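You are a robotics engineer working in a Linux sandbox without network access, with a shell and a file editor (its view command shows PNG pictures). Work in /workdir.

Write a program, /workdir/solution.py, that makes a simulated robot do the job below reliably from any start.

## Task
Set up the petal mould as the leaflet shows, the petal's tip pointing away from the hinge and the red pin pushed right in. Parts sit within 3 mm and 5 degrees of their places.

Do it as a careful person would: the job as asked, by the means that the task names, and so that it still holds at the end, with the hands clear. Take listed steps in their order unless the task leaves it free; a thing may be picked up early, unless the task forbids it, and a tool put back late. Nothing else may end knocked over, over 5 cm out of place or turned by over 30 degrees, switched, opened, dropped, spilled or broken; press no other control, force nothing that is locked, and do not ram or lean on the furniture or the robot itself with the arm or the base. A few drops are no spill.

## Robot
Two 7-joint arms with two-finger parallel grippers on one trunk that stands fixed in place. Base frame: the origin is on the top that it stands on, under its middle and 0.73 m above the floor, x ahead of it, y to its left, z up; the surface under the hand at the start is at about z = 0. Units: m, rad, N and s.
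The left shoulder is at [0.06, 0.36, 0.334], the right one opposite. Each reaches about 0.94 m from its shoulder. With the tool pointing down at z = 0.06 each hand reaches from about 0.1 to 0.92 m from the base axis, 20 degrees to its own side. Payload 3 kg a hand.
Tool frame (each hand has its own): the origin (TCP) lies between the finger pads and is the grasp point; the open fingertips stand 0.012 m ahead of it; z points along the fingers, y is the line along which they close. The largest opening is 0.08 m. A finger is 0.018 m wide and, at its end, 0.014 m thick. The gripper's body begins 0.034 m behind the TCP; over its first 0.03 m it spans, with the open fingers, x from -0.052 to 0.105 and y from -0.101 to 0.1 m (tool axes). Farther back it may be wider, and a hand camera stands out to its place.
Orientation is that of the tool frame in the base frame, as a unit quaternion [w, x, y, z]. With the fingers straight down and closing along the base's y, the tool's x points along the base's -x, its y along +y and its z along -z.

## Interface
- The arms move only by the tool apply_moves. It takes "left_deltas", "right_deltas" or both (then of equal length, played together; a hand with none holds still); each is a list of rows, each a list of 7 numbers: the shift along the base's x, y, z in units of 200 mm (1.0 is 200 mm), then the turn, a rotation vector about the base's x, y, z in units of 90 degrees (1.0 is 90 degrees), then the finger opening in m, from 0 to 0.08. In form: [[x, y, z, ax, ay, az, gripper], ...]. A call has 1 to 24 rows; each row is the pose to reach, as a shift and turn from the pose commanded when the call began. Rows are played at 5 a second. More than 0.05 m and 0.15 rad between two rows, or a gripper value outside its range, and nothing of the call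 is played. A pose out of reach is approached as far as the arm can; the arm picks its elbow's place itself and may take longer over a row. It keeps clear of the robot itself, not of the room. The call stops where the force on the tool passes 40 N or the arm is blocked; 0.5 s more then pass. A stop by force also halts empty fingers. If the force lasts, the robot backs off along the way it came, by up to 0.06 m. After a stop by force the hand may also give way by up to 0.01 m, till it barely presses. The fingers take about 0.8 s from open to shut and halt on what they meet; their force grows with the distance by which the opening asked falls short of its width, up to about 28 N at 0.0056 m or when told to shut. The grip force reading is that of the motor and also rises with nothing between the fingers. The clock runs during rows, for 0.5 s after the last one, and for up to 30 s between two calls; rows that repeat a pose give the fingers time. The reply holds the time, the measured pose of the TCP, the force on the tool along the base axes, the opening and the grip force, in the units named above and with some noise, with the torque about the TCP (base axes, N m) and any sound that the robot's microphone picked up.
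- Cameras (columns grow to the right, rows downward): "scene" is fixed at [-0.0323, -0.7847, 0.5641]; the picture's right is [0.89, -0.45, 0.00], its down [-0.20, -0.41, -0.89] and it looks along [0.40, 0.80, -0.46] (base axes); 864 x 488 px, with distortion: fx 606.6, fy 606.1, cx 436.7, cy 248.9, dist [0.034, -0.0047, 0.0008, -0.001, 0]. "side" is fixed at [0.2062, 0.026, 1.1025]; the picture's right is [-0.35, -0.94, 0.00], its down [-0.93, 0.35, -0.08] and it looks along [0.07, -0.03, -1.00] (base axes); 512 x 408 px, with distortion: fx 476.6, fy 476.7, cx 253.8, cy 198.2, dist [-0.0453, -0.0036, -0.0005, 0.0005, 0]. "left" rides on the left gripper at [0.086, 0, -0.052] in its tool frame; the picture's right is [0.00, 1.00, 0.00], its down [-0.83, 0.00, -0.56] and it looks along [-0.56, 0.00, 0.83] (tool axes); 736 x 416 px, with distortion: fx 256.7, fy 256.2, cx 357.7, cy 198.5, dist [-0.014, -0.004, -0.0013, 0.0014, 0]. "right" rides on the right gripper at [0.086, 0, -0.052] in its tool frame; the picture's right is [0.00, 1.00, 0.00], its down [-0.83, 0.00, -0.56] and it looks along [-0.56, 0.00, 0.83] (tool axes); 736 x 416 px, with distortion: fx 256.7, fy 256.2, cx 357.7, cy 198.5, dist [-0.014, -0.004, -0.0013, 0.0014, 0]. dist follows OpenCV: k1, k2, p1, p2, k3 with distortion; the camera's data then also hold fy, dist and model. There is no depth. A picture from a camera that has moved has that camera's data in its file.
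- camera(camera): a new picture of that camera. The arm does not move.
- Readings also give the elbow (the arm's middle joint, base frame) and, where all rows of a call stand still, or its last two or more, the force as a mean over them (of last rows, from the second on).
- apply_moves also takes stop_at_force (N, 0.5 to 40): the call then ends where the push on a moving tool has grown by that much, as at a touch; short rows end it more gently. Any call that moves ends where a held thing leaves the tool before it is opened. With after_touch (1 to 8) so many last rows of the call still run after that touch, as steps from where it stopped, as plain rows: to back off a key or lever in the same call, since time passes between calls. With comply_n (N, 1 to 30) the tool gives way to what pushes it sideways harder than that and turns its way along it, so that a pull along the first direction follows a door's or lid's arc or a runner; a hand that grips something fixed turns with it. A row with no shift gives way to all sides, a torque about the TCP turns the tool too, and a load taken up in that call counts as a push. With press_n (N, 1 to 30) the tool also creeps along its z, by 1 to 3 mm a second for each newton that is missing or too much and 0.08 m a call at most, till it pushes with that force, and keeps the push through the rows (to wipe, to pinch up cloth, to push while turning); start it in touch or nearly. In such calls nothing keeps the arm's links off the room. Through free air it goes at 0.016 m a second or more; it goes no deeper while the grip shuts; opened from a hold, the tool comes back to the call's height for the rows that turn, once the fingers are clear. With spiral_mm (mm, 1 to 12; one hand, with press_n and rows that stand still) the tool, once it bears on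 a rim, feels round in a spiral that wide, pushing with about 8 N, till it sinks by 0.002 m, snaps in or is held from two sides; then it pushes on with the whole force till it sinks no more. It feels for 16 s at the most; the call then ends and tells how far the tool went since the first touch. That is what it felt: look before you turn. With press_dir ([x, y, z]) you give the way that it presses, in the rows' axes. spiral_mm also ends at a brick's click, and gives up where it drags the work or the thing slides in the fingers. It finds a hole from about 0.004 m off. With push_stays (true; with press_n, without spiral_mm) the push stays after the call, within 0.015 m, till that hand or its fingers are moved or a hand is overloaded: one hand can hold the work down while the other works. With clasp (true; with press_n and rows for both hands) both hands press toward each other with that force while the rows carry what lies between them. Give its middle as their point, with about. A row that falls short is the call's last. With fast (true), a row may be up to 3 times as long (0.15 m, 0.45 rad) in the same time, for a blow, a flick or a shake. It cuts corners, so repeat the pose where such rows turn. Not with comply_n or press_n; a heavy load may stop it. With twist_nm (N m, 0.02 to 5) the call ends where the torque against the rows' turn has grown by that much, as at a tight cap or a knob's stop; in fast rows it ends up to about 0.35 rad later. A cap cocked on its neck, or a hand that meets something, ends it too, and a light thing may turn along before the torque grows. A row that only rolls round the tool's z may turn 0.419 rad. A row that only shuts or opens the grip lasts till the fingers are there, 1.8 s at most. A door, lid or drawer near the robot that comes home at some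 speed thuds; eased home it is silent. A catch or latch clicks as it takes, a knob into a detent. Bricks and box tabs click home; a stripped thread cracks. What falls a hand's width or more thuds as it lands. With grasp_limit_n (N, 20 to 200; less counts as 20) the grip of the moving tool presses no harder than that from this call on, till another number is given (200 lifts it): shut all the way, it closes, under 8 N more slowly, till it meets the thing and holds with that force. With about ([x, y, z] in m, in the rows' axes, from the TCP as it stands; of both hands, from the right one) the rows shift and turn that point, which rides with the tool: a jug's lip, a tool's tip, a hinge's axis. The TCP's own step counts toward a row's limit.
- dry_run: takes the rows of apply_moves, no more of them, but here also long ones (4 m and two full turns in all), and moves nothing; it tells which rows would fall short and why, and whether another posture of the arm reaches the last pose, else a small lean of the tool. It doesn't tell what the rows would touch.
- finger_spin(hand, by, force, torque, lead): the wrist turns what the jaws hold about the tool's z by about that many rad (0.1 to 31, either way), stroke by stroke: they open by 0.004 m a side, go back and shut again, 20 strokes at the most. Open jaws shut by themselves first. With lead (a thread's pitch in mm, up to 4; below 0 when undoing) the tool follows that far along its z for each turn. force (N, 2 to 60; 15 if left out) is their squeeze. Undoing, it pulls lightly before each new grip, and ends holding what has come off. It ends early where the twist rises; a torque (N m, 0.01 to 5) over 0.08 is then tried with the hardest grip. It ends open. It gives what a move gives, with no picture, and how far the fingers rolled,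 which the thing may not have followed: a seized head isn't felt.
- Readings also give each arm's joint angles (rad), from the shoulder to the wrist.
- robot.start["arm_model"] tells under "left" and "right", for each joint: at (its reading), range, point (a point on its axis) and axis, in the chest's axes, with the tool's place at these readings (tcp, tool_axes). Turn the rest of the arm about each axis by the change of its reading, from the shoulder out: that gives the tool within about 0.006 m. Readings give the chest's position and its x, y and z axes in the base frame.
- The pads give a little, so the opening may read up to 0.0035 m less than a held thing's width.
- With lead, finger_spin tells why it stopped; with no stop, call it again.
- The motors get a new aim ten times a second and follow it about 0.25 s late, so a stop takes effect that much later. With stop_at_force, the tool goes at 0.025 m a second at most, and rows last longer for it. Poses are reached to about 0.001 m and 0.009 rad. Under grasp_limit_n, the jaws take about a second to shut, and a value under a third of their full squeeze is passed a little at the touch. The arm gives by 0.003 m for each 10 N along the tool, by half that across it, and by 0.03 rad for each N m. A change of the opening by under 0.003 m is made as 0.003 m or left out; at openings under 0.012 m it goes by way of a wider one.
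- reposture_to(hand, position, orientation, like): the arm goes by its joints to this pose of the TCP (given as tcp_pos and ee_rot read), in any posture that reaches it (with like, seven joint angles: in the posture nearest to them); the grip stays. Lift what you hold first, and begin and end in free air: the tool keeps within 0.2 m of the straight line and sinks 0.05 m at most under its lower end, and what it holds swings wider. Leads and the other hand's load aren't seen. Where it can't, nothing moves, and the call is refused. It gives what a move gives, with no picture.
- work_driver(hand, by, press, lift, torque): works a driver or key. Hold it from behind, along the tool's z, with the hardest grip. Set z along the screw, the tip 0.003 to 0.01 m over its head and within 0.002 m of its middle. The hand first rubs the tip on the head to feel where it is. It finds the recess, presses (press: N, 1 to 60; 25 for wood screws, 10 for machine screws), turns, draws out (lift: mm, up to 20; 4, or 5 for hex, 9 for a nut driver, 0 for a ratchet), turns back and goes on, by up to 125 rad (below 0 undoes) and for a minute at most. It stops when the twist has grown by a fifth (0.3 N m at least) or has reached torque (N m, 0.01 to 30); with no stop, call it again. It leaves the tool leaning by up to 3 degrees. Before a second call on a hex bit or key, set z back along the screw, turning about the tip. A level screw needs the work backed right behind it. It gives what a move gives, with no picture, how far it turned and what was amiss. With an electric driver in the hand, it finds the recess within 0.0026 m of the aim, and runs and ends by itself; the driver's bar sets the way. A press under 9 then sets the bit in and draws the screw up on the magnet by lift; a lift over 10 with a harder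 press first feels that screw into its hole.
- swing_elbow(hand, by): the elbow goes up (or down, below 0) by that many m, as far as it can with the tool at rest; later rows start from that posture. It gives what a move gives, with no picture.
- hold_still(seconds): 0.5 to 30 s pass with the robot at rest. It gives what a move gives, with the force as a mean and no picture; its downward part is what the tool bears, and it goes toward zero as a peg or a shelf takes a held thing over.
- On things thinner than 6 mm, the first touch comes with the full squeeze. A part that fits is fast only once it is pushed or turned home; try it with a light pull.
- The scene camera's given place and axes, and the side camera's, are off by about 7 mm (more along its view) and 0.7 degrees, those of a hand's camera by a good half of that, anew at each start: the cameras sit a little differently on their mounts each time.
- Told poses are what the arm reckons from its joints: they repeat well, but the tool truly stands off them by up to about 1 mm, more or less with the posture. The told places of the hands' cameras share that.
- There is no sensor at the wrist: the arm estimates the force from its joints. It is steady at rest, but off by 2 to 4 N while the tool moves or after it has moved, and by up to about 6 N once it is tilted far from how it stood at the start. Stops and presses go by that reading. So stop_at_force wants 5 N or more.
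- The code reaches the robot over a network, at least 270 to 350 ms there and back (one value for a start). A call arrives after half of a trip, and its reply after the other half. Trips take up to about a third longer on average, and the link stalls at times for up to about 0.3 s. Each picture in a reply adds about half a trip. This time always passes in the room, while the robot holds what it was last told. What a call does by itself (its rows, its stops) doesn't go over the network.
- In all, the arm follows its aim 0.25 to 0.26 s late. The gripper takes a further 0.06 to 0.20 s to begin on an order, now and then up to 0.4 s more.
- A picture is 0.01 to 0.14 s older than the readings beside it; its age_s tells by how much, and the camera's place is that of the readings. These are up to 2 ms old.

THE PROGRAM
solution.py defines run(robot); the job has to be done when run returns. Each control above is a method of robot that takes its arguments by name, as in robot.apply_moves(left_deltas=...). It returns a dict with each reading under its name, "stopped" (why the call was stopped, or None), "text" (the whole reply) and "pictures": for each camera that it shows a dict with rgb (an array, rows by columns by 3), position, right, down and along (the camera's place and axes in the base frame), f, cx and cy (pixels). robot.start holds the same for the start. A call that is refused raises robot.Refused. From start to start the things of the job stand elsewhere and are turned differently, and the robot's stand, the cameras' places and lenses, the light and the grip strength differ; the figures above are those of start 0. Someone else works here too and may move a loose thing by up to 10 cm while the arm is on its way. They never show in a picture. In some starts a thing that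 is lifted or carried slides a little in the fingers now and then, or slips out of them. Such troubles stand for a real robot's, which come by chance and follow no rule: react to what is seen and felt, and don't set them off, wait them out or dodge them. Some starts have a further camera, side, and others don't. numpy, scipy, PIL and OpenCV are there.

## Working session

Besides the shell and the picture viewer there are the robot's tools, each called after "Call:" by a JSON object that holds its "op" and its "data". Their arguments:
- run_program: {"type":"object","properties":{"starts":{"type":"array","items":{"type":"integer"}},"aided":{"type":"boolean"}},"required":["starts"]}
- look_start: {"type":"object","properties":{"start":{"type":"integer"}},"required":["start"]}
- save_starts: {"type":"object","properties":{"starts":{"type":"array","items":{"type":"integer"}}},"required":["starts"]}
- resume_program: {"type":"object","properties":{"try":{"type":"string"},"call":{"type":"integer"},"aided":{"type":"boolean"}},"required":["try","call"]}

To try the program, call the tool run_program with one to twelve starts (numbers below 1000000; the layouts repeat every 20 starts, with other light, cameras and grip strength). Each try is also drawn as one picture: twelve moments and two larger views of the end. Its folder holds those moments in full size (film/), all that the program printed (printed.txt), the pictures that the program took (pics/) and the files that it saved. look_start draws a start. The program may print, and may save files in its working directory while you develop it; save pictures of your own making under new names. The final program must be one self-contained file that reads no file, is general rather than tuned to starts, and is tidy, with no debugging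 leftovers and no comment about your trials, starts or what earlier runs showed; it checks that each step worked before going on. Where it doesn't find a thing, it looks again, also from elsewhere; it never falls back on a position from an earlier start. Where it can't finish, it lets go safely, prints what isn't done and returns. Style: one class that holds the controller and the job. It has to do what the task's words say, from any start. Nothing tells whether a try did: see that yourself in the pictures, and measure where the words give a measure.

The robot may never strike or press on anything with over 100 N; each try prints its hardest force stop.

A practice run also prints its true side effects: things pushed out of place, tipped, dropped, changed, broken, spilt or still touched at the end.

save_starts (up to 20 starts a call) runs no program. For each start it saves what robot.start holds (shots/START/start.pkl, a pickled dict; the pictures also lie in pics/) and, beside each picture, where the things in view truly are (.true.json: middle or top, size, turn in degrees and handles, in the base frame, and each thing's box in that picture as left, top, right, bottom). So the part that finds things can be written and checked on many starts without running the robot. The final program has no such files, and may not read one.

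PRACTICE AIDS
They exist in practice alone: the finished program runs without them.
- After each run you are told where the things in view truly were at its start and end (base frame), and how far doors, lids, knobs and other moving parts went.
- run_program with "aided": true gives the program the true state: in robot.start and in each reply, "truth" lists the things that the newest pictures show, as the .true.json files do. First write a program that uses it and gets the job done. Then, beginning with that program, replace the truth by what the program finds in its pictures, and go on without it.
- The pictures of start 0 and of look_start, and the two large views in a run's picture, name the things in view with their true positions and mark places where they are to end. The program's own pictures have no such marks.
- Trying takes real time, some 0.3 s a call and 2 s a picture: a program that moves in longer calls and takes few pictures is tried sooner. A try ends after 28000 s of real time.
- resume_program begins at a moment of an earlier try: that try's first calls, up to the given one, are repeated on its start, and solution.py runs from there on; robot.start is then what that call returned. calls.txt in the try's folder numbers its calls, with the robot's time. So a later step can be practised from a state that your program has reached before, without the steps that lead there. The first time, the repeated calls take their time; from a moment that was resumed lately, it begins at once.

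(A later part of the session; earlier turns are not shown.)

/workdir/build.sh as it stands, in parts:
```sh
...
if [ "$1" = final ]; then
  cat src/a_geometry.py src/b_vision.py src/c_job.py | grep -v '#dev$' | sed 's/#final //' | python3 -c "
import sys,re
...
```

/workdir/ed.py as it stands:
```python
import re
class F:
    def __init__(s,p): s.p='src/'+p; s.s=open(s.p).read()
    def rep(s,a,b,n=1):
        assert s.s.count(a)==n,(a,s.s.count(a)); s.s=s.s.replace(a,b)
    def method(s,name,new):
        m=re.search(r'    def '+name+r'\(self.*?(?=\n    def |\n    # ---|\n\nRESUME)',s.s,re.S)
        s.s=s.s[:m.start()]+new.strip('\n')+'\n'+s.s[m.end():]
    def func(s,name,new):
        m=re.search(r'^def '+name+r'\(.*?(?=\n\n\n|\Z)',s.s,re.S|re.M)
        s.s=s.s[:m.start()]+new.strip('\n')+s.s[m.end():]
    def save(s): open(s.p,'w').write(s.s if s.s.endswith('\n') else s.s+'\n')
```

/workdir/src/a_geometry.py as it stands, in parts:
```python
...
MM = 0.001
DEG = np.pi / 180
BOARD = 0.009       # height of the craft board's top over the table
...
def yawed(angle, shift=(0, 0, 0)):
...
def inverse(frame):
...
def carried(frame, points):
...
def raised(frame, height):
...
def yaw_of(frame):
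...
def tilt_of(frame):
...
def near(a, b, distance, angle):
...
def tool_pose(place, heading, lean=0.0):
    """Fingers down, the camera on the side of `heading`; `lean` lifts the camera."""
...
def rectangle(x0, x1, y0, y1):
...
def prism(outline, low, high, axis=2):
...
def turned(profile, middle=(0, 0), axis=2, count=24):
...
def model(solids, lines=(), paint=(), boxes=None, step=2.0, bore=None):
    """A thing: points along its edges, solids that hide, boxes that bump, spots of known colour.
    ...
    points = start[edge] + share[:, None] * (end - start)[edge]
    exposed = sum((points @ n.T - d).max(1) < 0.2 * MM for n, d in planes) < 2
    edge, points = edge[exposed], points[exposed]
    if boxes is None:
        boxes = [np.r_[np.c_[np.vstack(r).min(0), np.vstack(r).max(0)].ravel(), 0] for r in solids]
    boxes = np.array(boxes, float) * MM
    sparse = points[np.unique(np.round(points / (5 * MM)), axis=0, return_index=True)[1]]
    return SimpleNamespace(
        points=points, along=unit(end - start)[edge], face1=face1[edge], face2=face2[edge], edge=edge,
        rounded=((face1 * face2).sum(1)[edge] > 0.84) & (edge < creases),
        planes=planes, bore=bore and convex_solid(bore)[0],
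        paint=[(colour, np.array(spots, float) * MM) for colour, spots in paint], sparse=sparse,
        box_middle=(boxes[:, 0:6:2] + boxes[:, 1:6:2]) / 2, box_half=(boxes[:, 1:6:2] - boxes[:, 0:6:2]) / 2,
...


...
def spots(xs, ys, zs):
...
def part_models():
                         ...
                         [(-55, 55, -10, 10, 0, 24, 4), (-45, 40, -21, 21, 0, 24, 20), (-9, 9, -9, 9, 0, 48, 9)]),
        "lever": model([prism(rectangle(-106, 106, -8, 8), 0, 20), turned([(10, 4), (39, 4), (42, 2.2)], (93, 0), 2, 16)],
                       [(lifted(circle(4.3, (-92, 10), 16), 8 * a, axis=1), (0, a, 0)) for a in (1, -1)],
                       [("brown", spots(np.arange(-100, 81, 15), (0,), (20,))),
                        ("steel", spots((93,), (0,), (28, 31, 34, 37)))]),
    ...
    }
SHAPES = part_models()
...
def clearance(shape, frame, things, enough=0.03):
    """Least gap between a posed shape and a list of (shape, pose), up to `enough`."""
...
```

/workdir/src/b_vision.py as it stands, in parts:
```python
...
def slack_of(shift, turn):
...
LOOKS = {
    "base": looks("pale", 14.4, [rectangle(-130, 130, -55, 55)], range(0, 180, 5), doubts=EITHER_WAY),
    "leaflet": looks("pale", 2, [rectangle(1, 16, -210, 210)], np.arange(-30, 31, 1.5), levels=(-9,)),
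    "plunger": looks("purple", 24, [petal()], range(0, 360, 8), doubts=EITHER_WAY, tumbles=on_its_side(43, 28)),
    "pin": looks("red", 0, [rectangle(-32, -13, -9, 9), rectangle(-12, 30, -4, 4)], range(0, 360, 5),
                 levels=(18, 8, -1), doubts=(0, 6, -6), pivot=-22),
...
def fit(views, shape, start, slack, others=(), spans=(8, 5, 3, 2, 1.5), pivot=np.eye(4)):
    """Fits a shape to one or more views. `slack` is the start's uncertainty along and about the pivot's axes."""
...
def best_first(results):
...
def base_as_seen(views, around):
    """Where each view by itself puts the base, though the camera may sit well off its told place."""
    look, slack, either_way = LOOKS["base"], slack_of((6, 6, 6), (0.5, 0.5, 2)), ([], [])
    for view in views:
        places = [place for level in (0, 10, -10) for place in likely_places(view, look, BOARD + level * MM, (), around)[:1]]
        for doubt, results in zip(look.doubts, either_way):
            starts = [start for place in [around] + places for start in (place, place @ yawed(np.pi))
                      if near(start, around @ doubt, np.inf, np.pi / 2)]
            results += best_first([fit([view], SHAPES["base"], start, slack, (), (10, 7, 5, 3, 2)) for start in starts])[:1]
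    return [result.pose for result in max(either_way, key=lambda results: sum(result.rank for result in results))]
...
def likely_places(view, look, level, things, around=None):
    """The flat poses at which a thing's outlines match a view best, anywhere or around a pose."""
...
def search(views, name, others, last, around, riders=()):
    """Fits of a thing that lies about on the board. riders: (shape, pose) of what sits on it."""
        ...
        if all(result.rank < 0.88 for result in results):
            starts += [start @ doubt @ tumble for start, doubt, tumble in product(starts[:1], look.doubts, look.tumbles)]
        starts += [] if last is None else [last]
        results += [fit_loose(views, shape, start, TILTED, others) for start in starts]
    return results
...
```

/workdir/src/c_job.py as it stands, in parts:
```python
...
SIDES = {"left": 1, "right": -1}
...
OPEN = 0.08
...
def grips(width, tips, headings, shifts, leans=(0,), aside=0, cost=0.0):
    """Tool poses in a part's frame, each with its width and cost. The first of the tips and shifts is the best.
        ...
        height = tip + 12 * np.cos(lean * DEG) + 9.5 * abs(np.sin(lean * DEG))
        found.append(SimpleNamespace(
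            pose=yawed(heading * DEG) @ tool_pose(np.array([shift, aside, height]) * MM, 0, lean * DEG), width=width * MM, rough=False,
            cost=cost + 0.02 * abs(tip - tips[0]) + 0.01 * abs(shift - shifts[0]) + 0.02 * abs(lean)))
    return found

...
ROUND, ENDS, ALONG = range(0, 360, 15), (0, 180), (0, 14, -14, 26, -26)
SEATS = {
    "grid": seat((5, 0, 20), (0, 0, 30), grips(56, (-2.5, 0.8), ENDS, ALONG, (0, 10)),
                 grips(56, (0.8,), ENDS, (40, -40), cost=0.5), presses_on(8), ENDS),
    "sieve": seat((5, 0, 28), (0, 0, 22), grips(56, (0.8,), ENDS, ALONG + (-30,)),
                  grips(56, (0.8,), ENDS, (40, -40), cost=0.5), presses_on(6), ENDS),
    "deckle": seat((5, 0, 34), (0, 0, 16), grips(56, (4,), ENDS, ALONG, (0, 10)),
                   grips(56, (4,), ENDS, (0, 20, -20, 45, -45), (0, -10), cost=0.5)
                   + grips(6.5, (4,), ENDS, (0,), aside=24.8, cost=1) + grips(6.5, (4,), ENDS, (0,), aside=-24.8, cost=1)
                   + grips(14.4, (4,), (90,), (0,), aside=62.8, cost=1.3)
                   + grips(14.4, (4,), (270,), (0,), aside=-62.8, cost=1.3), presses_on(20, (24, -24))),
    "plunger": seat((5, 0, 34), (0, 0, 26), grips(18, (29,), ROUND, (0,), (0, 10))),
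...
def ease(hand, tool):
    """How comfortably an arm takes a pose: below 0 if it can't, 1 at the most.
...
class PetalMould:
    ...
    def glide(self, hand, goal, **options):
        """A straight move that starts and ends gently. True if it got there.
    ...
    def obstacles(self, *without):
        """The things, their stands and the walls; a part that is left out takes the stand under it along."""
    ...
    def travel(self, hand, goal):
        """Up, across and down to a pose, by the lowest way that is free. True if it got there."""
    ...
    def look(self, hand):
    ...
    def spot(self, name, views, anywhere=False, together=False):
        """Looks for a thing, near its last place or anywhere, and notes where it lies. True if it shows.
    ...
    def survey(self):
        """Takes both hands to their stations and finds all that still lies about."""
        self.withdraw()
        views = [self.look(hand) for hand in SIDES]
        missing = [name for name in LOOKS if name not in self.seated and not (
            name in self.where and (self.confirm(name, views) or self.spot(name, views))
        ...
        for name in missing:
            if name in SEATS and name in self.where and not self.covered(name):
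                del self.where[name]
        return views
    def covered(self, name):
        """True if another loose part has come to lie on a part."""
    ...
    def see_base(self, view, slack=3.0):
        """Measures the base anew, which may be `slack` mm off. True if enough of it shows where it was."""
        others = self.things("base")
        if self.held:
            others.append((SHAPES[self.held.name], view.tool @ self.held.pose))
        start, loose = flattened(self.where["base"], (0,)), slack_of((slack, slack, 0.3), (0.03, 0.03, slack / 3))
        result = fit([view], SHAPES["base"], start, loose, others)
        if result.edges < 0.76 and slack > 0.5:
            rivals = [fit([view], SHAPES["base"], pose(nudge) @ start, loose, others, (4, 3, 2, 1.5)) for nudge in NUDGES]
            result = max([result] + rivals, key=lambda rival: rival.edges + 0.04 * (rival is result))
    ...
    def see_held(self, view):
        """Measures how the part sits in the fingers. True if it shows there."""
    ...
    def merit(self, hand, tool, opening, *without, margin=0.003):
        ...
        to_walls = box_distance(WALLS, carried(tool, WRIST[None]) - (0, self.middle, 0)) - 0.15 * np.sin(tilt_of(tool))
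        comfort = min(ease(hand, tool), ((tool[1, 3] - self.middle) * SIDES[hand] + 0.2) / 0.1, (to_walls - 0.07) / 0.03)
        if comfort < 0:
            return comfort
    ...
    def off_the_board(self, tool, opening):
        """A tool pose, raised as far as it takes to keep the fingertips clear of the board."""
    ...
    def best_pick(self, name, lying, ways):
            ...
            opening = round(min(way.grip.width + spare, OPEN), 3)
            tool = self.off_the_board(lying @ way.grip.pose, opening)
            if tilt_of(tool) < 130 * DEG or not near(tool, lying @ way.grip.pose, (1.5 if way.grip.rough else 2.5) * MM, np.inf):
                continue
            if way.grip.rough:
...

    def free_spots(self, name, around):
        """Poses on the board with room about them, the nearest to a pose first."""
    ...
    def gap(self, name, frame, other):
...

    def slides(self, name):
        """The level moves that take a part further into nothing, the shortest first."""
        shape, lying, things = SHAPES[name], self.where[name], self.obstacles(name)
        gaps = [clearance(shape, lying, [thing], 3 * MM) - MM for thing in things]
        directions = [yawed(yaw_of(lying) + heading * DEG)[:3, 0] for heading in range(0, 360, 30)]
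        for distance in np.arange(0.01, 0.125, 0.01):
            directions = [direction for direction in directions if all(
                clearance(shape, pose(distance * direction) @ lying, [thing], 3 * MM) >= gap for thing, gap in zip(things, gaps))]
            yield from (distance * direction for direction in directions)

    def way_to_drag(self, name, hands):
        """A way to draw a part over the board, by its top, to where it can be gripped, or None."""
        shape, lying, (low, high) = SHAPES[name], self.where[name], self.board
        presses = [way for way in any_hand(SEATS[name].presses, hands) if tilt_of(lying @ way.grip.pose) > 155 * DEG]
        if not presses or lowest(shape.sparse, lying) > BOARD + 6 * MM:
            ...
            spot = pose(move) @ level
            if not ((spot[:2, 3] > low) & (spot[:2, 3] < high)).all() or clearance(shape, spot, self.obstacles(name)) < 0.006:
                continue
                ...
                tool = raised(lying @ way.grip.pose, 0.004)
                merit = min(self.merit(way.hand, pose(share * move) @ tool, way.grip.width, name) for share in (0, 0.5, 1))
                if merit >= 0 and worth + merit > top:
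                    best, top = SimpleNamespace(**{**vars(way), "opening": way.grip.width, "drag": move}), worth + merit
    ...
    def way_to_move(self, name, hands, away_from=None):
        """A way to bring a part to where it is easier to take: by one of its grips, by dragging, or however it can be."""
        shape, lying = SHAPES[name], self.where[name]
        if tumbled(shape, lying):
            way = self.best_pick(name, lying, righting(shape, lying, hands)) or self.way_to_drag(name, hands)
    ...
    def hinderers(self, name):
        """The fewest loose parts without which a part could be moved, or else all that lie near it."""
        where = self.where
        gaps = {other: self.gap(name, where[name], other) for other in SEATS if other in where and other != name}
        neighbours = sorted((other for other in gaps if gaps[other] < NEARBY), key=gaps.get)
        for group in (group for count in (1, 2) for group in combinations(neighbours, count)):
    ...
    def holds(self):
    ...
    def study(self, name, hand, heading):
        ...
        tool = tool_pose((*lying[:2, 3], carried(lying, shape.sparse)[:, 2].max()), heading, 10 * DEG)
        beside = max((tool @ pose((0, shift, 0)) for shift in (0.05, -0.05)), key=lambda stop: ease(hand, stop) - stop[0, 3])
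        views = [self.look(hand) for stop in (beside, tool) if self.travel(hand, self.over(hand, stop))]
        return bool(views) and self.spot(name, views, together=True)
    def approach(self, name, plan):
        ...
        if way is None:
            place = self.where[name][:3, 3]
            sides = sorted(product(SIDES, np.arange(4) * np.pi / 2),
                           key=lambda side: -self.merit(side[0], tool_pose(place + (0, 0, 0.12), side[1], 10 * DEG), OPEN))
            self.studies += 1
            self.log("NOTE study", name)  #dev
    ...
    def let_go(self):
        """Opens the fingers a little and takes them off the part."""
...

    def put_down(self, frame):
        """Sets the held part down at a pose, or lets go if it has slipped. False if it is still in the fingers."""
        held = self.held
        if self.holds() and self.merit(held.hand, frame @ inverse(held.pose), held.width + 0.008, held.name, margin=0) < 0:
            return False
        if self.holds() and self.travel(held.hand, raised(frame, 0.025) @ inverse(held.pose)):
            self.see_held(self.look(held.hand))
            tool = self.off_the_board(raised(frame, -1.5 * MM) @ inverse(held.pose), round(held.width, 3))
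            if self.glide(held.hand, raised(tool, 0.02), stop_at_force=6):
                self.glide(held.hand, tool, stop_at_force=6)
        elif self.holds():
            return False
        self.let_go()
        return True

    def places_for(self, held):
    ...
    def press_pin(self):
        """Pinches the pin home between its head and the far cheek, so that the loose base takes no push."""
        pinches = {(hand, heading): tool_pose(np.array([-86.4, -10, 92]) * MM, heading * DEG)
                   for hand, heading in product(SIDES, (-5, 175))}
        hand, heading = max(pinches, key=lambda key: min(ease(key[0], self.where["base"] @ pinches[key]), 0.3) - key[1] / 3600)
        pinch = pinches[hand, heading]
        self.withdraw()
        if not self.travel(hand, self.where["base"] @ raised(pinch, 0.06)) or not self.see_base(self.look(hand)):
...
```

```bash
cd /workdir && cp -r src src_bak_0430 && python3 - <<'E'
from ed import F
f=F('a_geometry.py')
f.rep('''        "lever": model([prism(rectangle(-106, 106, -8, 8), 0, 20), turned([(10, 4), (39, 4), (42, 2.2)], (93, 0), 2, 16)],
''','''        "lever": model([prism(rectangle(-106, 106, -8, 8), 0, 20),
                        turned([(10, 4), (39, 4), (42, 2.2)], (93, 0), count=16)],
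''')
f.save()
f=F('b_vision.py')
f.rep('''    look, slack, either_way = LOOKS["base"], slack_of((6, 6, 6), (0.5, 0.5, 2)), ([], [])
    for view in views:
        places = [place for level in (0, 10, -10) for place in likely_places(view, look, BOARD + level * MM, (), around)[:1]]
''','''    look, shape, slack, either_way = LOOKS["base"], SHAPES["base"], slack_of((6, 6, 6), (0.5, 0.5, 2)), ([], [])
    for view in views:
        places = [place for level in (0, 10, -10)
                  for place in likely_places(view, look, BOARD + level * MM, (), around)[:1]]
''')
f.rep('''best_first([fit([view], SHAPES["base"], start, slack, (), (10, 7, 5, 3, 2)) for start in starts])[:1]''','''best_first([fit([view], shape, start, slack, (), (10, 7, 5, 3, 2)) for start in starts])[:1]''')
f.rep('''            starts += [start @ doubt @ tumble for start, doubt, tumble in product(starts[:1], look.doubts, look.tumbles)]
''','''            starts += [start @ doubt @ tumble
                       for start, doubt, tumble in product(starts[:1], look.doubts, look.tumbles)]
''')
f.save()
f=F('c_job.py')
f.rep('''        found.append(SimpleNamespace(
            pose=yawed(heading * DEG) @ tool_pose(np.array([shift, aside, height]) * MM, 0, lean * DEG), width=width * MM, rough=False,
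            cost=cost + 0.02 * abs(tip - tips[0]) + 0.01 * abs(shift - shifts[0]) + 0.02 * abs(lean)))
''','''        grip = yawed(heading * DEG) @ tool_pose(np.array([shift, aside, height]) * MM, 0, lean * DEG)
        awkward = 0.02 * abs(tip - tips[0]) + 0.01 * abs(shift - shifts[0]) + 0.02 * abs(lean)
        found.append(SimpleNamespace(pose=grip, width=width * MM, rough=False, cost=cost + awkward))
''')
f.rep('''                   + grips(6.5, (4,), ENDS, (0,), aside=24.8, cost=1) + grips(6.5, (4,), ENDS, (0,), aside=-24.8, cost=1)
''','''                   + grips(6.5, (4,), ENDS, (0,), aside=24.8, cost=1)
                   + grips(6.5, (4,), ENDS, (0,), aside=-24.8, cost=1)
''')
f.method('covered','''
    def gaps(self, name):
        """The gaps between a part and each of the other loose parts."""
        return {other: self.gap(name, self.where[name], other) for other in SEATS if other in self.where.keys() - {name}}
''')
f.rep('''            if name in SEATS and name in self.where and not self.covered(name):
''','''            if name in SEATS and name in self.where and all(gap >= 3 * MM for gap in self.gaps(name).values()):
''')
f.rep('''        """Takes both hands to their stations and finds all that still lies about."""''','''        """Takes both hands to their stations and finds all that still lies about.

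        A part that doesn't show is forgotten, unless another has come to lie on it.
        """''')
f.rep('''        where = self.where
        gaps = {other: self.gap(name, where[name], other) for other in SEATS if other in where and other != name}
''','''        where, gaps = self.where, self.gaps(name)
''')
f.rep('''        return {other: self.gap(name, self.where[name], other) for other in SEATS if other in self.where.keys() - {name}}
''','''        others = [other for other in SEATS if other in self.where and other != name]
        return {other: self.gap(name, self.where[name], other) for other in others}
''')
f.rep('''        others = self.things("base")
        if self.held:''','''        shape, others = SHAPES["base"], self.things("base")
        if self.held:''')
f.rep('''result = fit([view], SHAPES["base"], start, loose, others)''','''result = fit([view], shape, start, loose, others)''')
f.rep('''rivals = [fit([view], SHAPES["base"], pose(nudge)''','''rivals = [fit([view], shape, pose(nudge)''')
f.rep('''        comfort = min(ease(hand, tool), ((tool[1, 3] - self.middle) * SIDES[hand] + 0.2) / 0.1, (to_walls - 0.07) / 0.03)
''','''        on_own_side = (tool[1, 3] - self.middle) * SIDES[hand]
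        comfort = min(ease(hand, tool), (on_own_side + 0.2) / 0.1, (to_walls - 0.07) / 0.03)
''')
f.rep('''            tool = self.off_the_board(lying @ way.grip.pose, opening)
            if tilt_of(tool) < 130 * DEG or not near(tool, lying @ way.grip.pose, (1.5 if way.grip.rough else 2.5) * MM, np.inf):
''','''            tool, leeway = self.off_the_board(lying @ way.grip.pose, opening), (1.5 if way.grip.rough else 2.5) * MM
            if tilt_of(tool) < 130 * DEG or not near(tool, lying @ way.grip.pose, leeway, np.inf):
''')
f.method('free_spots','''
    def on_board(self, points):
        return ((points[..., :2] > self.board[0]) & (points[..., :2] < self.board[1])).all()

    def free_spots(self, name, around):
        """Poses on the board with room about them, the nearest to a pose first."""
        shape = SHAPES[name]
        xs, ys = (np.arange(low, high, 0.02) for low, high in self.board.T)
        places = spots(xs, ys, (BOARD - shape.sparse[:, 2].min(),))
        for place in sorted(places, key=lambda place: np.linalg.norm(place - around[:3, 3])):
            for yaw in np.arange(0, 360, 30) * DEG:
                frame = yawed(yaw, place)
                if (self.on_board(carried(frame, 0.8 * shape.sparse))
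                        and clearance(shape, frame, self.things(name)) > 0.025
                        and clearance(shape, frame, self.stands.values()) > 0.008):
                    yield frame
''')
f.method('slides','''
    def slides(self, name):
        """The level moves that take a part further into nothing, the shortest first."""
        shape, lying, things = SHAPES[name], self.where[name], self.obstacles(name)

        def gaps(move):
            return np.array([clearance(shape, pose(move) @ lying, [thing], 3 * MM) for thing in things])

        least = gaps((0, 0, 0)) - MM
        directions = [yawed(yaw_of(lying) + heading * DEG)[:3, 0] for heading in range(0, 360, 30)]
        for distance in np.arange(0.01, 0.125, 0.01):
            directions = [direction for direction in directions if (gaps(distance * direction) >= least).all()]
            yield from (distance * direction for direction in directions)
''')
f.rep('''shape, lying, (low, high) = SHAPES[name], self.where[name], self.board
        presses''','''shape, lying = SHAPES[name], self.where[name]
        presses''')
f.rep('''if not ((spot[:2, 3] > low) & (spot[:2, 3] < high)).all() or clearance''','''if not self.on_board(spot[:3, 3]) or clearance''')
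f.rep('''                merit = min(self.merit(way.hand, pose(share * move) @ tool, way.grip.width, name) for share in (0, 0.5, 1))
''','''                stops = [pose(share * move) @ tool for share in (0, 0.5, 1)]
                merit = min(self.merit(way.hand, stop, way.grip.width, name) for stop in stops)
''')
f.rep('''"""A way to bring a part to where it is easier to take: by one of its grips, by dragging, or however it can be."""''','''"""A way to bring a part to where it is easier to take: by one of its grips, by dragging, or by a rough grip."""''')
f.rep('''        beside = max((tool @ pose((0, shift, 0)) for shift in (0.05, -0.05)), key=lambda stop: ease(hand, stop) - stop[0, 3])
''','''        either_side = [tool @ pose((0, shift, 0)) for shift in (0.05, -0.05)]
        beside = max(either_side, key=lambda stop: ease(hand, stop) - stop[0, 3])
''')
f.rep('''            place = self.where[name][:3, 3]
            sides = sorted(product(SIDES, np.arange(4) * np.pi / 2),
                           key=lambda side: -self.merit(side[0], tool_pose(place + (0, 0, 0.12), side[1], 10 * DEG), OPEN))
''','''            above = self.where[name][:3, 3] + (0, 0, 0.12)
            sides = sorted(product(SIDES, np.arange(4) * np.pi / 2),
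                           key=lambda side: -self.merit(side[0], tool_pose(above, side[1], 10 * DEG), OPEN))
''')
f.method('put_down','''
    def put_down(self, frame):
        """Sets the held part down at a pose, or lets go if it has slipped. False if it is still in the fingers."""
        held, hand = self.held, self.held.hand
        room = self.merit(hand, frame @ inverse(held.pose), held.width + 0.008, held.name, margin=0)
        if self.holds() and room >= 0 and self.travel(hand, raised(frame, 0.025) @ inverse(held.pose)):
            self.see_held(self.look(hand))
            tool = self.off_the_board(raised(frame, -1.5 * MM) @ inverse(held.pose), round(held.width, 3))
            if self.glide(hand, raised(tool, 0.02), stop_at_force=6):
                self.glide(hand, tool, stop_at_force=6)
        elif self.holds():
            return False
        self.let_go()
        return True
''')
f.rep('''        pinches = {(hand, heading): tool_pose(np.array([-86.4, -10, 92]) * MM, heading * DEG)
                   for hand, heading in product(SIDES, (-5, 175))}
        hand, heading = max(pinches, key=lambda key: min(ease(key[0], self.where["base"] @ pinches[key]), 0.3) - key[1] / 3600)
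        pinch = pinches[hand, heading]
''','''        pinches = [tool_pose(np.array([-86.4, -10, 92]) * MM, heading * DEG) for heading in (-5, 175)]
        pinch, hand = max(product(pinches, SIDES), key=lambda way: min(ease(way[1], self.where["base"] @ way[0]), 0.3))
''')
f.save()
E
./build.sh final && awk 'length>120{print NR": "$0}' solution.py | cut -c1-200; python3 - <<'E'
import ast,re
s=open('/workdir/solution.py').read(); t=ast.parse(s)
names=[n.name for n in ast.walk(t) if isinstance(n,ast.FunctionDef)]+[x.id for n in t.body if isinstance(n,ast.Assign) for x in ast.walk(n.targets[0]) if isinstance(x,ast.Name)]+[a.asname or a.name for n in t.body if isinstance(n,(ast.Import,ast.ImportFrom)) for a in n.names]
print([n for n in set(names) if len(re.findall(r'\b'+n+r'\b',s))<2])
for fn in ast.walk(t):
    if isinstance(fn,ast.FunctionDef):
        st={x.id for x in ast.walk(fn) if isinstance(x,ast.Name) and isinstance(x.ctx,ast.Store)}|{a.arg for a in fn.args.args}
        ld={x.id for x in ast.walk(fn) if isinstance(x,ast.Name) and isinstance(x.ctx,ast.Load)}
        if st-ld-{'_','self'}: print(fn.name,st-ld)
attrs=set(re.findall(r'(\w+)=',' '.join(re.findall(r'SimpleNamespace\((.*?)\)\n',s,re.S))))
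print([a for a in attrs if not re.search(r'\.'+a+r'\b',s)])
E
```

```text
1690 solution.py
['run', '__init__']
['axis', 'away_from', 'edge']
```

```bash
cd /workdir && python3 - <<'E'
from ed import F
f=F('a_geometry.py'); f.rep(" face2=face2[edge], edge=edge,"," face2=face2[edge],"); f.save()
E
grep -n "\.edge\b" *.py | grep -v solution | head -3; ./build.sh; python3 - <<'E'
from solution import *
for dy in (-0.1,-0.05,0,0.05,0.1):
    B=yawed(-np.pi/2,(0.275,0.035+dy,0.009))
    print(dy,[(h,hand,round(ease(hand,B@tool_pose(np.array([-86.4,-10,92])*MM,h*DEG)),2)) for h in (-5,175) for hand in SIDES])
E
```

```text
1796 solution.py
-0.1 [(-5, 'left', np.float64(-0.53)), (-5, 'right', 1.0), (175, 'left', 1.0), (175, 'right', np.float64(-0.01))]
-0.05 [(-5, 'left', np.float64(-0.7)), (-5, 'right', 1.0), (175, 'left', 1.0), (175, 'right', np.float64(0.1))]
0 [(-5, 'left', np.float64(-0.85)), (-5, 'right', 1.0), (175, 'left', 1.0), (175, 'right', np.float64(0.2))]
0.05 [(-5, 'left', np.float64(-0.58)), (-5, 'right', np.float64(0.95)), (175, 'left', np.float64(-0.57)), (175, 'right', np.float64(0.28))]
0.1 [(-5, 'left', np.float64(-2.13)), (-5, 'right', np.float64(0.72)), (175, 'left', np.float64(-2.13)), (175, 'right', np.float64(0.34))]
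```

```bash
cd /workdir && DROPS=0.8 ./build.sh
```

```text
1796 solution.py
```

Call:
{"op": "run_program", "data": {"starts": [120,121,122,123,126,127,128,129,130,131,136,139]}}

```text
start 120: the program ran to its end; ended at 2357 s after 893 calls; force stops 0; side effects: none; picture: runs/033_start120/film.png
truly, at the start (base frame, m): drain grid middle [0.365, 0.32, 0.023], turned -90.0 degrees; wire sieve plate middle [0.365, -0.26, 0.022], turned -90.0 degrees; petal deckle middle [0.527, 0.335, 0.018], turned 148.0 degrees; petal plunger middle [0.424, 0.034, 0.033], turned 84.0 degrees; press lever middle [0.433, -0.343, 0.03], turned -84.0 degrees; hinge pin middle [0.452, -0.07, 0.027], turned -90.0 degrees; iron weight middle [0.387, -0.123, 0.022], turned 161.0 degrees; petal mould leaflet middle [0.625, 0.03, 0.133], turned -90.0 degrees; blue craft board middle [0.35, 0.03, 0.014], turned -90.0 degrees
truly, at the end (base frame, m): drain grid middle [0.275, 0.03, 0.033], turned -90.0 degrees; wire sieve plate middle [0.276, 0.03, 0.04], turned -90.0 degrees; petal deckle middle [0.276, 0.031, 0.053], turned -90.0 degrees; petal plunger middle [0.276, 0.03, 0.067], turned -91.0 degrees; press lever middle [0.275, 0.043, 0.112], turned -90.0 degrees; hinge pin middle [0.27, 0.135, 0.102], turned 90.0 degrees; iron weight middle [0.276, -0.05, 0.123], turned 35.0 degrees; mould base middle [0.275, 0.035, 0.063], turned -90.0 degrees; blue craft board middle [0.35, 0.03, 0.014], turned -90.0 degrees; petal mould leaflet middle [0.625, 0.03, 0.133], turned -90.0 degrees

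start 121: the program ran to its end; ended at 691 s after 329 calls; force stops 0; side effects: none; picture: runs/033_start121/film.png
truly, at the start (base frame, m): drain grid middle [0.365, 0.32, 0.023], turned -90.0 degrees; wire sieve plate middle [0.365, -0.26, 0.022], turned -90.0 degrees; petal deckle middle [0.489, 0.36, 0.019], turned 126.0 degrees; petal plunger middle [0.435, 0.101, 0.033], turned 167.0 degrees; press lever middle [0.527, -0.269, 0.03], turned 179.0 degrees; hinge pin middle [0.452, -0.07, 0.027], turned -90.0 degrees; iron weight middle [0.485, 0.226, 0.022], turned 119.0 degrees; petal mould leaflet middle [0.625, 0.03, 0.133], turned -90.0 degrees
truly, at the end (base frame, m): drain grid middle [0.275, 0.03, 0.033], turned -90.0 degrees; wire sieve plate middle [0.275, 0.03, 0.04], turned -90.0 degrees; petal deckle middle [0.276, 0.031, 0.053], turned -90.0 degrees; petal plunger middle [0.276, 0.03, 0.067], turned -90.0 degrees; press lever middle [0.275, 0.043, 0.112], turned -90.0 degrees; hinge pin middle [0.27, 0.135, 0.102], turned -90.0 degrees; iron weight middle [0.275, -0.051, 0.123], turned -106.0 degrees; mould base middle [0.275, 0.035, 0.063], turned -90.0 degrees; blue craft board middle [0.35, 0.03, 0.014], turned -90.0 degrees; petal mould leaflet middle [0.625, 0.03, 0.133], turned -90.0 degrees

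start 122: the program ran to its end; ended at 960 s after 439 calls; force stops 0; side effects: none; picture: runs/033_start122/film.png
truly, at the start (base frame, m): drain grid middle [0.365, 0.32, 0.023], turned -90.0 degrees; wire sieve plate middle [0.365, -0.26, 0.022], turned -90.0 degrees; petal deckle middle [0.525, 0.361, 0.018], turned -39.0 degrees; petal plunger middle [0.313, 0.206, 0.033], turned -173.0 degrees; press lever middle [0.492, -0.315, 0.03], turned -135.0 degrees; hinge pin middle [0.452, -0.07, 0.027], turned -90.0 degrees; iron weight middle [0.39, 0.01, 0.022], turned 81.0 degrees; petal mould leaflet middle [0.628, 0.001, 0.133], turned -91.0 degrees; blue craft board middle [0.35, 0.03, 0.014], turned -90.0 degrees
truly, at the end (base frame, m): drain grid middle [0.275, 0.03, 0.033], turned -90.0 degrees; wire sieve plate middle [0.275, 0.03, 0.04], turned -90.0 degrees; petal deckle middle [0.274, 0.03, 0.053], turned -90.0 degrees; petal plunger middle [0.274, 0.03, 0.067], turned -89.0 degrees; press lever middle [0.275, 0.042, 0.112], turned -90.0 degrees; hinge pin middle [0.27, 0.134, 0.102], turned 90.0 degrees; iron weight middle [0.274, -0.051, 0.123], turned 20.0 degrees; mould base middle [0.275, 0.035, 0.063], turned -90.0 degrees; blue craft board middle [0.35, 0.03, 0.014], turned -90.0 degrees; petal mould leaflet middle [0.628, 0.001, 0.133], turned -91.0 degrees

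start 123: the program ran to its end; ended at 634 s after 138 calls; force stops 0; side effects: none; picture: runs/033_start123/film.png
truly, at the start (base frame, m): drain grid middle [0.365, 0.27, 0.023], turned -90.0 degrees; wire sieve plate middle [0.365, -0.31, 0.022], turned -90.0 degrees; petal deckle middle [0.51, 0.326, 0.019], turned 134.0 degrees; petal plunger middle [0.393, 0.107, 0.033], turned 119.0 degrees; press lever middle [0.463, -0.294, 0.03], turned 66.0 degrees; hinge pin middle [0.452, -0.12, 0.027], turned -90.0 degrees; iron weight middle [0.413, -0.02, 0.022], turned 148.0 degrees; petal mould leaflet middle [0.627, -0.009, 0.133], turned -90.0 degrees
truly, at the end (base frame, m): drain grid middle [0.275, -0.02, 0.033], turned -90.0 degrees; wire sieve plate middle [0.365, -0.31, 0.022], turned -90.0 degrees; petal deckle middle [0.51, 0.326, 0.019], turned 134.0 degrees; petal plunger middle [0.393, 0.108, 0.033], turned 119.0 degrees; press lever middle [0.463, -0.294, 0.03], turned 66.0 degrees; hinge pin middle [0.452, -0.12, 0.027], turned -90.0 degrees; iron weight middle [0.413, -0.02, 0.022], turned 148.0 degrees; mould base middle [0.275, -0.015, 0.063], turned -90.0 degrees; blue craft board middle [0.35, -0.02, 0.014], turned -90.0 degrees; petal mould leaflet middle [0.627, -0.009, 0.133], turned -90.0 degrees
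Stopped: the sieve was not found. Not in place: sieve, deckle, plunger, lever, pin, weight

start 126: the program ran to its end; ended at 960 s after 417 calls; force stops 0; side effects: none; picture: runs/033_start126/film.png
truly, at the start (base frame, m): drain grid middle [0.365, 0.32, 0.023], turned -90.0 degrees; wire sieve plate middle [0.365, -0.26, 0.022], turned -90.0 degrees; petal deckle middle [0.523, 0.318, 0.019], turned -11.0 degrees; petal plunger middle [0.453, 0.046, 0.033], turned 103.0 degrees; press lever middle [0.447, -0.329, 0.03], turned 93.0 degrees; hinge pin middle [0.452, -0.07, 0.027], turned -90.0 degrees; iron weight middle [0.372, 0.157, 0.022], turned -169.0 degrees; petal mould leaflet middle [0.635, 0.05, 0.133], turned -89.0 degrees; blue craft board middle [0.35, 0.03, 0.014], turned -90.0 degrees; mould base middle [0.275, 0.035, 0.063], turned -90.0 degrees
truly, at the end (base frame, m): drain grid middle [0.275, 0.031, 0.033], turned 90.0 degrees; wire sieve plate middle [0.275, 0.031, 0.04], turned -90.0 degrees; petal deckle middle [0.276, 0.031, 0.053], turned -90.0 degrees; petal plunger middle [0.276, 0.031, 0.067], turned -91.0 degrees; press lever middle [0.275, 0.043, 0.112], turned -90.0 degrees; hinge pin middle [0.27, 0.135, 0.102], turned -90.0 degrees; iron weight middle [0.276, -0.051, 0.123], turned 116.0 degrees; mould base middle [0.275, 0.035, 0.063], turned -90.0 degrees; blue craft board middle [0.35, 0.03, 0.014], turned -90.0 degrees; petal mould leaflet middle [0.635, 0.05, 0.133], turned -89.0 degrees

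start 127: the program ran to its end; ended at 546 s after 276 calls; force stops 0; side effects: none; picture: runs/033_start127/film.png
truly, at the start (base frame, m): drain grid middle [0.365, 0.32, 0.023], turned -90.0 degrees; wire sieve plate middle [0.365, -0.26, 0.022], turned -90.0 degrees; petal deckle middle [0.498, 0.392, 0.019], turned -46.0 degrees; petal plunger middle [0.439, 0.075, 0.033], turned 55.0 degrees; press lever middle [0.479, -0.334, 0.03], turned 93.0 degrees; hinge pin middle [0.452, -0.07, 0.027], turned -90.0 degrees; iron weight middle [0.431, 0.24, 0.022], turned -94.0 degrees; petal mould leaflet middle [0.625, 0.03, 0.133], turned -90.0 degrees; blue craft board middle [0.35, 0.03, 0.014], turned -90.0 degrees
truly, at the end (base frame, m): drain grid middle [0.275, 0.03, 0.033], turned -90.0 degrees; wire sieve plate middle [0.275, 0.03, 0.04], turned -90.0 degrees; petal deckle middle [0.276, 0.03, 0.053], turned -90.0 degrees; petal plunger middle [0.276, 0.03, 0.067], turned -91.0 degrees; press lever middle [0.275, 0.042, 0.112], turned -90.0 degrees; hinge pin middle [0.269, 0.135, 0.102], turned -89.0 degrees; iron weight middle [0.275, -0.051, 0.123], turned -152.0 degrees; mould base middle [0.275, 0.035, 0.063], turned -90.0 degrees; blue craft board middle [0.35, 0.03, 0.014], turned -90.0 degrees; petal mould leaflet middle [0.625, 0.03, 0.133], turned -90.0 degrees

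start 128: the program ran to its end; ended at 481 s after 146 calls; force stops 0; side effects: none; picture: runs/033_start128/film.png
truly, at the start (base frame, m): drain grid middle [0.365, 0.32, 0.023], turned -90.0 degrees; wire sieve plate middle [0.365, -0.26, 0.022], turned -90.0 degrees; petal deckle middle [0.438, 0.328, 0.019], turned 88.0 degrees; petal plunger middle [0.437, 0.09, 0.033], turned -153.0 degrees; press lever middle [0.456, -0.319, 0.03], turned 80.0 degrees; hinge pin middle [0.452, -0.07, 0.027], turned -90.0 degrees; iron weight middle [0.418, -0.007, 0.022], turned -102.0 degrees; petal mould leaflet middle [0.632, 0.118, 0.133], turned -91.0 degrees; blue craft board middle [0.35, 0.03, 0.014], turned -90.0 degrees; mould base middle [0.275, 0.035, 0.063], turned -90.0 degrees
truly, at the end (base frame, m): drain grid middle [0.275, 0.031, 0.033], turned 90.0 degrees; wire sieve plate middle [0.313, 0.03, 0.05], turned -90.0 degrees; petal deckle middle [0.482, 0.348, 0.019], turned 90.0 degrees; petal plunger middle [0.437, 0.09, 0.033], turned -153.0 degrees; press lever middle [0.456, -0.319, 0.03], turned 80.0 degrees; hinge pin middle [0.452, -0.07, 0.027], turned -90.0 degrees; iron weight middle [0.418, -0.007, 0.022], turned -102.0 degrees; petal mould leaflet middle [0.632, 0.118, 0.133], turned -91.0 degrees; mould base middle [0.275, 0.035, 0.063], turned -90.0 degrees; blue craft board middle [0.35, 0.03, 0.014], turned -90.0 degrees
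Stopped: the sieve was not found. Not in place: sieve, deckle, plunger, lever, pin, weight

start 129: the program ran to its end; ended at 893 s after 399 calls; force stops 0; side effects: none; picture: runs/033_start129/film.png
truly, at the start (base frame, m): drain grid middle [0.365, 0.32, 0.023], turned -90.0 degrees; wire sieve plate middle [0.365, -0.26, 0.022], turned -90.0 degrees; petal deckle middle [0.512, 0.379, 0.019], turned -45.0 degrees; petal plunger middle [0.408, 0.165, 0.033], turned 69.0 degrees; press lever middle [0.527, -0.308, 0.029], turned 2.0 degrees; hinge pin middle [0.452, -0.07, 0.027], turned -90.0 degrees; iron weight middle [0.402, -0.146, 0.022], turned 74.0 degrees; petal mould leaflet middle [0.625, 0.03, 0.133], turned -90.0 degrees; blue craft board middle [0.35, 0.03, 0.014], turned -90.0 degrees; mould base middle [0.275, 0.035, 0.063], turned -90.0 degrees
truly, at the end (base frame, m): drain grid middle [0.275, 0.031, 0.033], turned 90.0 degrees; wire sieve plate middle [0.275, 0.03, 0.04], turned -90.0 degrees; petal deckle middle [0.276, 0.031, 0.053], turned -90.0 degrees; petal plunger middle [0.276, 0.03, 0.067], turned -91.0 degrees; press lever middle [0.275, 0.043, 0.112], turned -90.0 degrees; hinge pin middle [0.27, 0.135, 0.102], turned 91.0 degrees; iron weight middle [0.275, -0.049, 0.123], turned -23.0 degrees; mould base middle [0.275, 0.035, 0.063], turned -90.0 degrees; blue craft board middle [0.35, 0.03, 0.014], turned -90.0 degrees; petal mould leaflet middle [0.625, 0.03, 0.133], turned -90.0 degrees

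start 130: the program ran to its end; ended at 803 s after 372 calls; force stops 0; side effects: none; picture: runs/033_start130/film.png
truly, at the start (base frame, m): drain grid middle [0.365, 0.32, 0.023], turned -90.0 degrees; wire sieve plate middle [0.365, -0.26, 0.022], turned -90.0 degrees; petal deckle middle [0.484, 0.333, 0.019], turned 143.0 degrees; petal plunger middle [0.446, 0.16, 0.033], turned -170.0 degrees; press lever middle [0.465, -0.247, 0.03], turned -90.0 degrees; hinge pin middle [0.452, -0.07, 0.027], turned -90.0 degrees; iron weight middle [0.38, 0.038, 0.022], turned 165.0 degrees; petal mould leaflet middle [0.625, 0.03, 0.133], turned -90.0 degrees; blue craft board middle [0.35, 0.03, 0.014], turned -90.0 degrees; mould base middle [0.275, 0.035, 0.063], turned -90.0 degrees
truly, at the end (base frame, m): drain grid middle [0.275, 0.029, 0.033], turned -90.0 degrees; wire sieve plate middle [0.275, 0.03, 0.04], turned -90.0 degrees; petal deckle middle [0.275, 0.03, 0.053], turned -90.0 degrees; petal plunger middle [0.276, 0.03, 0.067], turned -90.0 degrees; press lever middle [0.275, 0.043, 0.112], turned -90.0 degrees; hinge pin middle [0.27, 0.136, 0.102], turned -90.0 degrees; iron weight middle [0.276, -0.05, 0.123], turned 98.0 degrees; mould base middle [0.275, 0.035, 0.063], turned -90.0 degrees; blue craft board middle [0.35, 0.03, 0.014], turned -90.0 degrees; petal mould leaflet middle [0.625, 0.03, 0.133], turned -90.0 degrees

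start 131: the program ran to its end; ended at 1847 s after 661 calls; force stops 0; side effects: none; picture: runs/033_start131/film.png
truly, at the start (base frame, m): drain grid middle [0.365, 0.32, 0.023], turned -90.0 degrees; wire sieve plate middle [0.365, -0.26, 0.022], turned -90.0 degrees; petal deckle middle [0.49, 0.38, 0.019], turned 39.0 degrees; petal plunger middle [0.45, 0.052, 0.033], turned 33.0 degrees; press lever middle [0.463, -0.307, 0.03], turned 91.0 degrees; hinge pin middle [0.452, -0.07, 0.027], turned -90.0 degrees; iron weight middle [0.41, -0.137, 0.022], turned 121.0 degrees; petal mould leaflet middle [0.63, 0.005, 0.133], turned -90.0 degrees; blue craft board middle [0.35, 0.03, 0.014], turned -90.0 degrees; mould base middle [0.275, 0.035, 0.063], turned -90.0 degrees
truly, at the end (base frame, m): drain grid middle [0.275, 0.031, 0.033], turned 90.0 degrees; wire sieve plate middle [0.275, 0.03, 0.04], turned -90.0 degrees; petal deckle middle [0.276, 0.031, 0.053], turned -90.0 degrees; petal plunger middle [0.276, 0.03, 0.067], turned -90.0 degrees; press lever middle [0.275, 0.043, 0.112], turned -90.0 degrees; hinge pin middle [0.27, 0.134, 0.102], turned 90.0 degrees; iron weight middle [0.276, -0.051, 0.123], turned -10.0 degrees; mould base middle [0.275, 0.035, 0.063], turned -90.0 degrees; blue craft board middle [0.35, 0.03, 0.014], turned -90.0 degrees; petal mould leaflet middle [0.629, 0.043, 0.133], turned -93.0 degrees

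start 136: the program ran to its end; ended at 486 s after 191 calls; force stops 0; side effects: none; picture: runs/033_start136/film.png
truly, at the start (base frame, m): drain grid middle [0.365, 0.42, 0.023], turned -90.0 degrees; wire sieve plate middle [0.365, -0.16, 0.022], turned -90.0 degrees; petal deckle middle [0.472, 0.462, 0.019], turned 73.0 degrees; petal plunger middle [0.389, 0.24, 0.033], turned 69.0 degrees; press lever middle [0.511, -0.173, 0.03], turned 143.0 degrees; hinge pin middle [0.452, 0.03, 0.027], turned -90.0 degrees; iron weight middle [0.364, -0.045, 0.022], turned -83.0 degrees; petal mould leaflet middle [0.625, 0.13, 0.133], turned -90.0 degrees; blue craft board middle [0.35, 0.13, 0.014], turned -90.0 degrees
truly, at the end (base frame, m): drain grid middle [0.275, 0.13, 0.033], turned 90.0 degrees; wire sieve plate middle [0.358, 0.003, 0.031], turned -91.0 degrees; petal deckle middle [0.472, 0.462, 0.019], turned 73.0 degrees; petal plunger middle [0.389, 0.24, 0.033], turned 69.0 degrees; press lever middle [0.511, -0.173, 0.03], turned 143.0 degrees; hinge pin middle [0.452, 0.03, 0.027], turned -90.0 degrees; iron weight middle [0.364, -0.045, 0.022], turned -83.0 degrees; mould base middle [0.275, 0.135, 0.063], turned -90.0 degrees; blue craft board middle [0.35, 0.13, 0.014], turned -90.0 degrees; petal mould leaflet middle [0.625, 0.13, 0.133], turned -90.0 degrees
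Stopped: neither hand can reach the seat of the sieve. Not in place: sieve, deckle, plunger, lever, pin, weight

start 139: the program ran to its end; ended at 755 s after 363 calls; force stops 0; side effects: none; picture: runs/033_start139/film.png
truly, at the start (base frame, m): drain grid middle [0.365, 0.37, 0.023], turned -90.0 degrees; wire sieve plate middle [0.365, -0.21, 0.022], turned -90.0 degrees; petal deckle middle [0.51, 0.423, 0.019], turned -74.0 degrees; petal plunger middle [0.447, 0.115, 0.033], turned 53.0 degrees; press lever middle [0.426, -0.271, 0.03], turned 85.0 degrees; hinge pin middle [0.452, -0.02, 0.027], turned -90.0 degrees; iron weight middle [0.379, 0.009, 0.022], turned -164.0 degrees; petal mould leaflet middle [0.625, 0.08, 0.133], turned -90.0 degrees; blue craft board middle [0.35, 0.08, 0.014], turned -90.0 degrees; mould base middle [0.275, 0.085, 0.063], turned -90.0 degrees
truly, at the end (base frame, m): drain grid middle [0.275, 0.081, 0.033], turned 90.0 degrees; wire sieve plate middle [0.275, 0.08, 0.04], turned -90.0 degrees; petal deckle middle [0.275, 0.08, 0.053], turned -90.0 degrees; petal plunger middle [0.276, 0.08, 0.067], turned -90.0 degrees; press lever middle [0.275, 0.093, 0.112], turned -90.0 degrees; hinge pin middle [0.27, 0.185, 0.102], turned -90.0 degrees; iron weight middle [0.276, 0.0, 0.123], turned 143.0 degrees; mould base middle [0.275, 0.085, 0.063], turned -90.0 degrees; blue craft board middle [0.35, 0.08, 0.014], turned -90.0 degrees; petal mould leaflet middle [0.625, 0.08, 0.133], turned -90.0 degrees
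```

```bash
cd /workdir; grep -E "spot sieve|calibrated|board" runs/033_start123/log.txt | cut -c1-130 | head -14; grep camera runs/033_start123/calls.txt | awk '{print $1}' | tr '\n' ' ' | cut -c1-200
```

```text
[6 9s] spot sieve 5 [518.8, 324.0, 19.0, -0.0, -0.0, 134.4] rank 0.26 e 0.51 c 0.50 s 1.00 
[13 52s] calibrated left [2.1, -1.9, -6.8, 0.6, 0.0, 0.1] [276.4, -14.1, 9.0, -0.0, -0.0, -90.0] 0.83
[20 76s] calibrated right [3.0, 1.3, 0.2, 0.0, 0.2, -0.1] [242.5, -133.7, 9.0, 0.0, 0.0, -89.8] 0.16
[24 91s] spot sieve 23 [482.2, 531.8, 19.0, 0.0, 0.0, 0.2] rank 0.11 e 0.24 c 0.47 s 0.92 
[29 131s] calibrated right [15.1, 10.3, 2.8, -0.5, 0.5, 0.1] [253.5, -116.6, 9.0, 0.0, 0.0, -89.9] 0.15
[33 147s] spot sieve 33 [370.7, -305.1, 43.8, -71.5, -70.8, 68.3] rank 0.14 e 0.57 c 0.43 s 1.00 
[38 167s] calibrated right [-2.3, 2.5, -8.6, 0.3, -0.3, -0.3] [275.1, -14.1, 9.0, 0.0, 0.0, -90.0] 0.83
[42 182s] spot sieve 42 [362.2, -306.4, 48.3, 67.4, 71.0, 66.6] rank 0.20 e 0.71 c 0.43 s 1.00 
[42 182s] board [[ 0.195  -0.2225]
[44 197s] spot sieve 44 [331.5, 45.0, 37.8, -69.1, -69.3, 69.1] rank 0.25 e 0.52 c 0.73 s 1.00 
[47 215s] spot sieve 47 [279.7, -70.2, 94.4, 0.9, -0.5, 89.7] rank 0.12 e 0.45 c 0.48 s 1.00 
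[50 231s] spot sieve 50 [303.6, 46.0, 11.0, 2.4, -0.8, 89.9] rank 0.28 e 0.98 c 0.70 s 0.21 
[53 246s] spot sieve 53 [313.9, -240.6, 124.2, 4.1, -3.7, 89.6] rank 0.10 e 0.38 c 0.58 s 0.70 
[56 262s] spot sieve 56 [608.8, 611.4, 19.0, 0.0, -0.0, 0.1] rank 0.30 e 0.50 c 0.67 s 0.68 
5 6 9 11 13 16 18 20 23 24 25 27 29 32 33 34 36 38 41 42 44 47 50 53 56 59 62 65 68 70 74 85 86 88 90 94 100 102 105 110 113 114 116 119 122 125 128 131 134 137 
```

```bash
cd /workdir && python3 ov.py 033_start123 2 0.8 - 6r 18r 20r 42r
```

```text
(no output)
```

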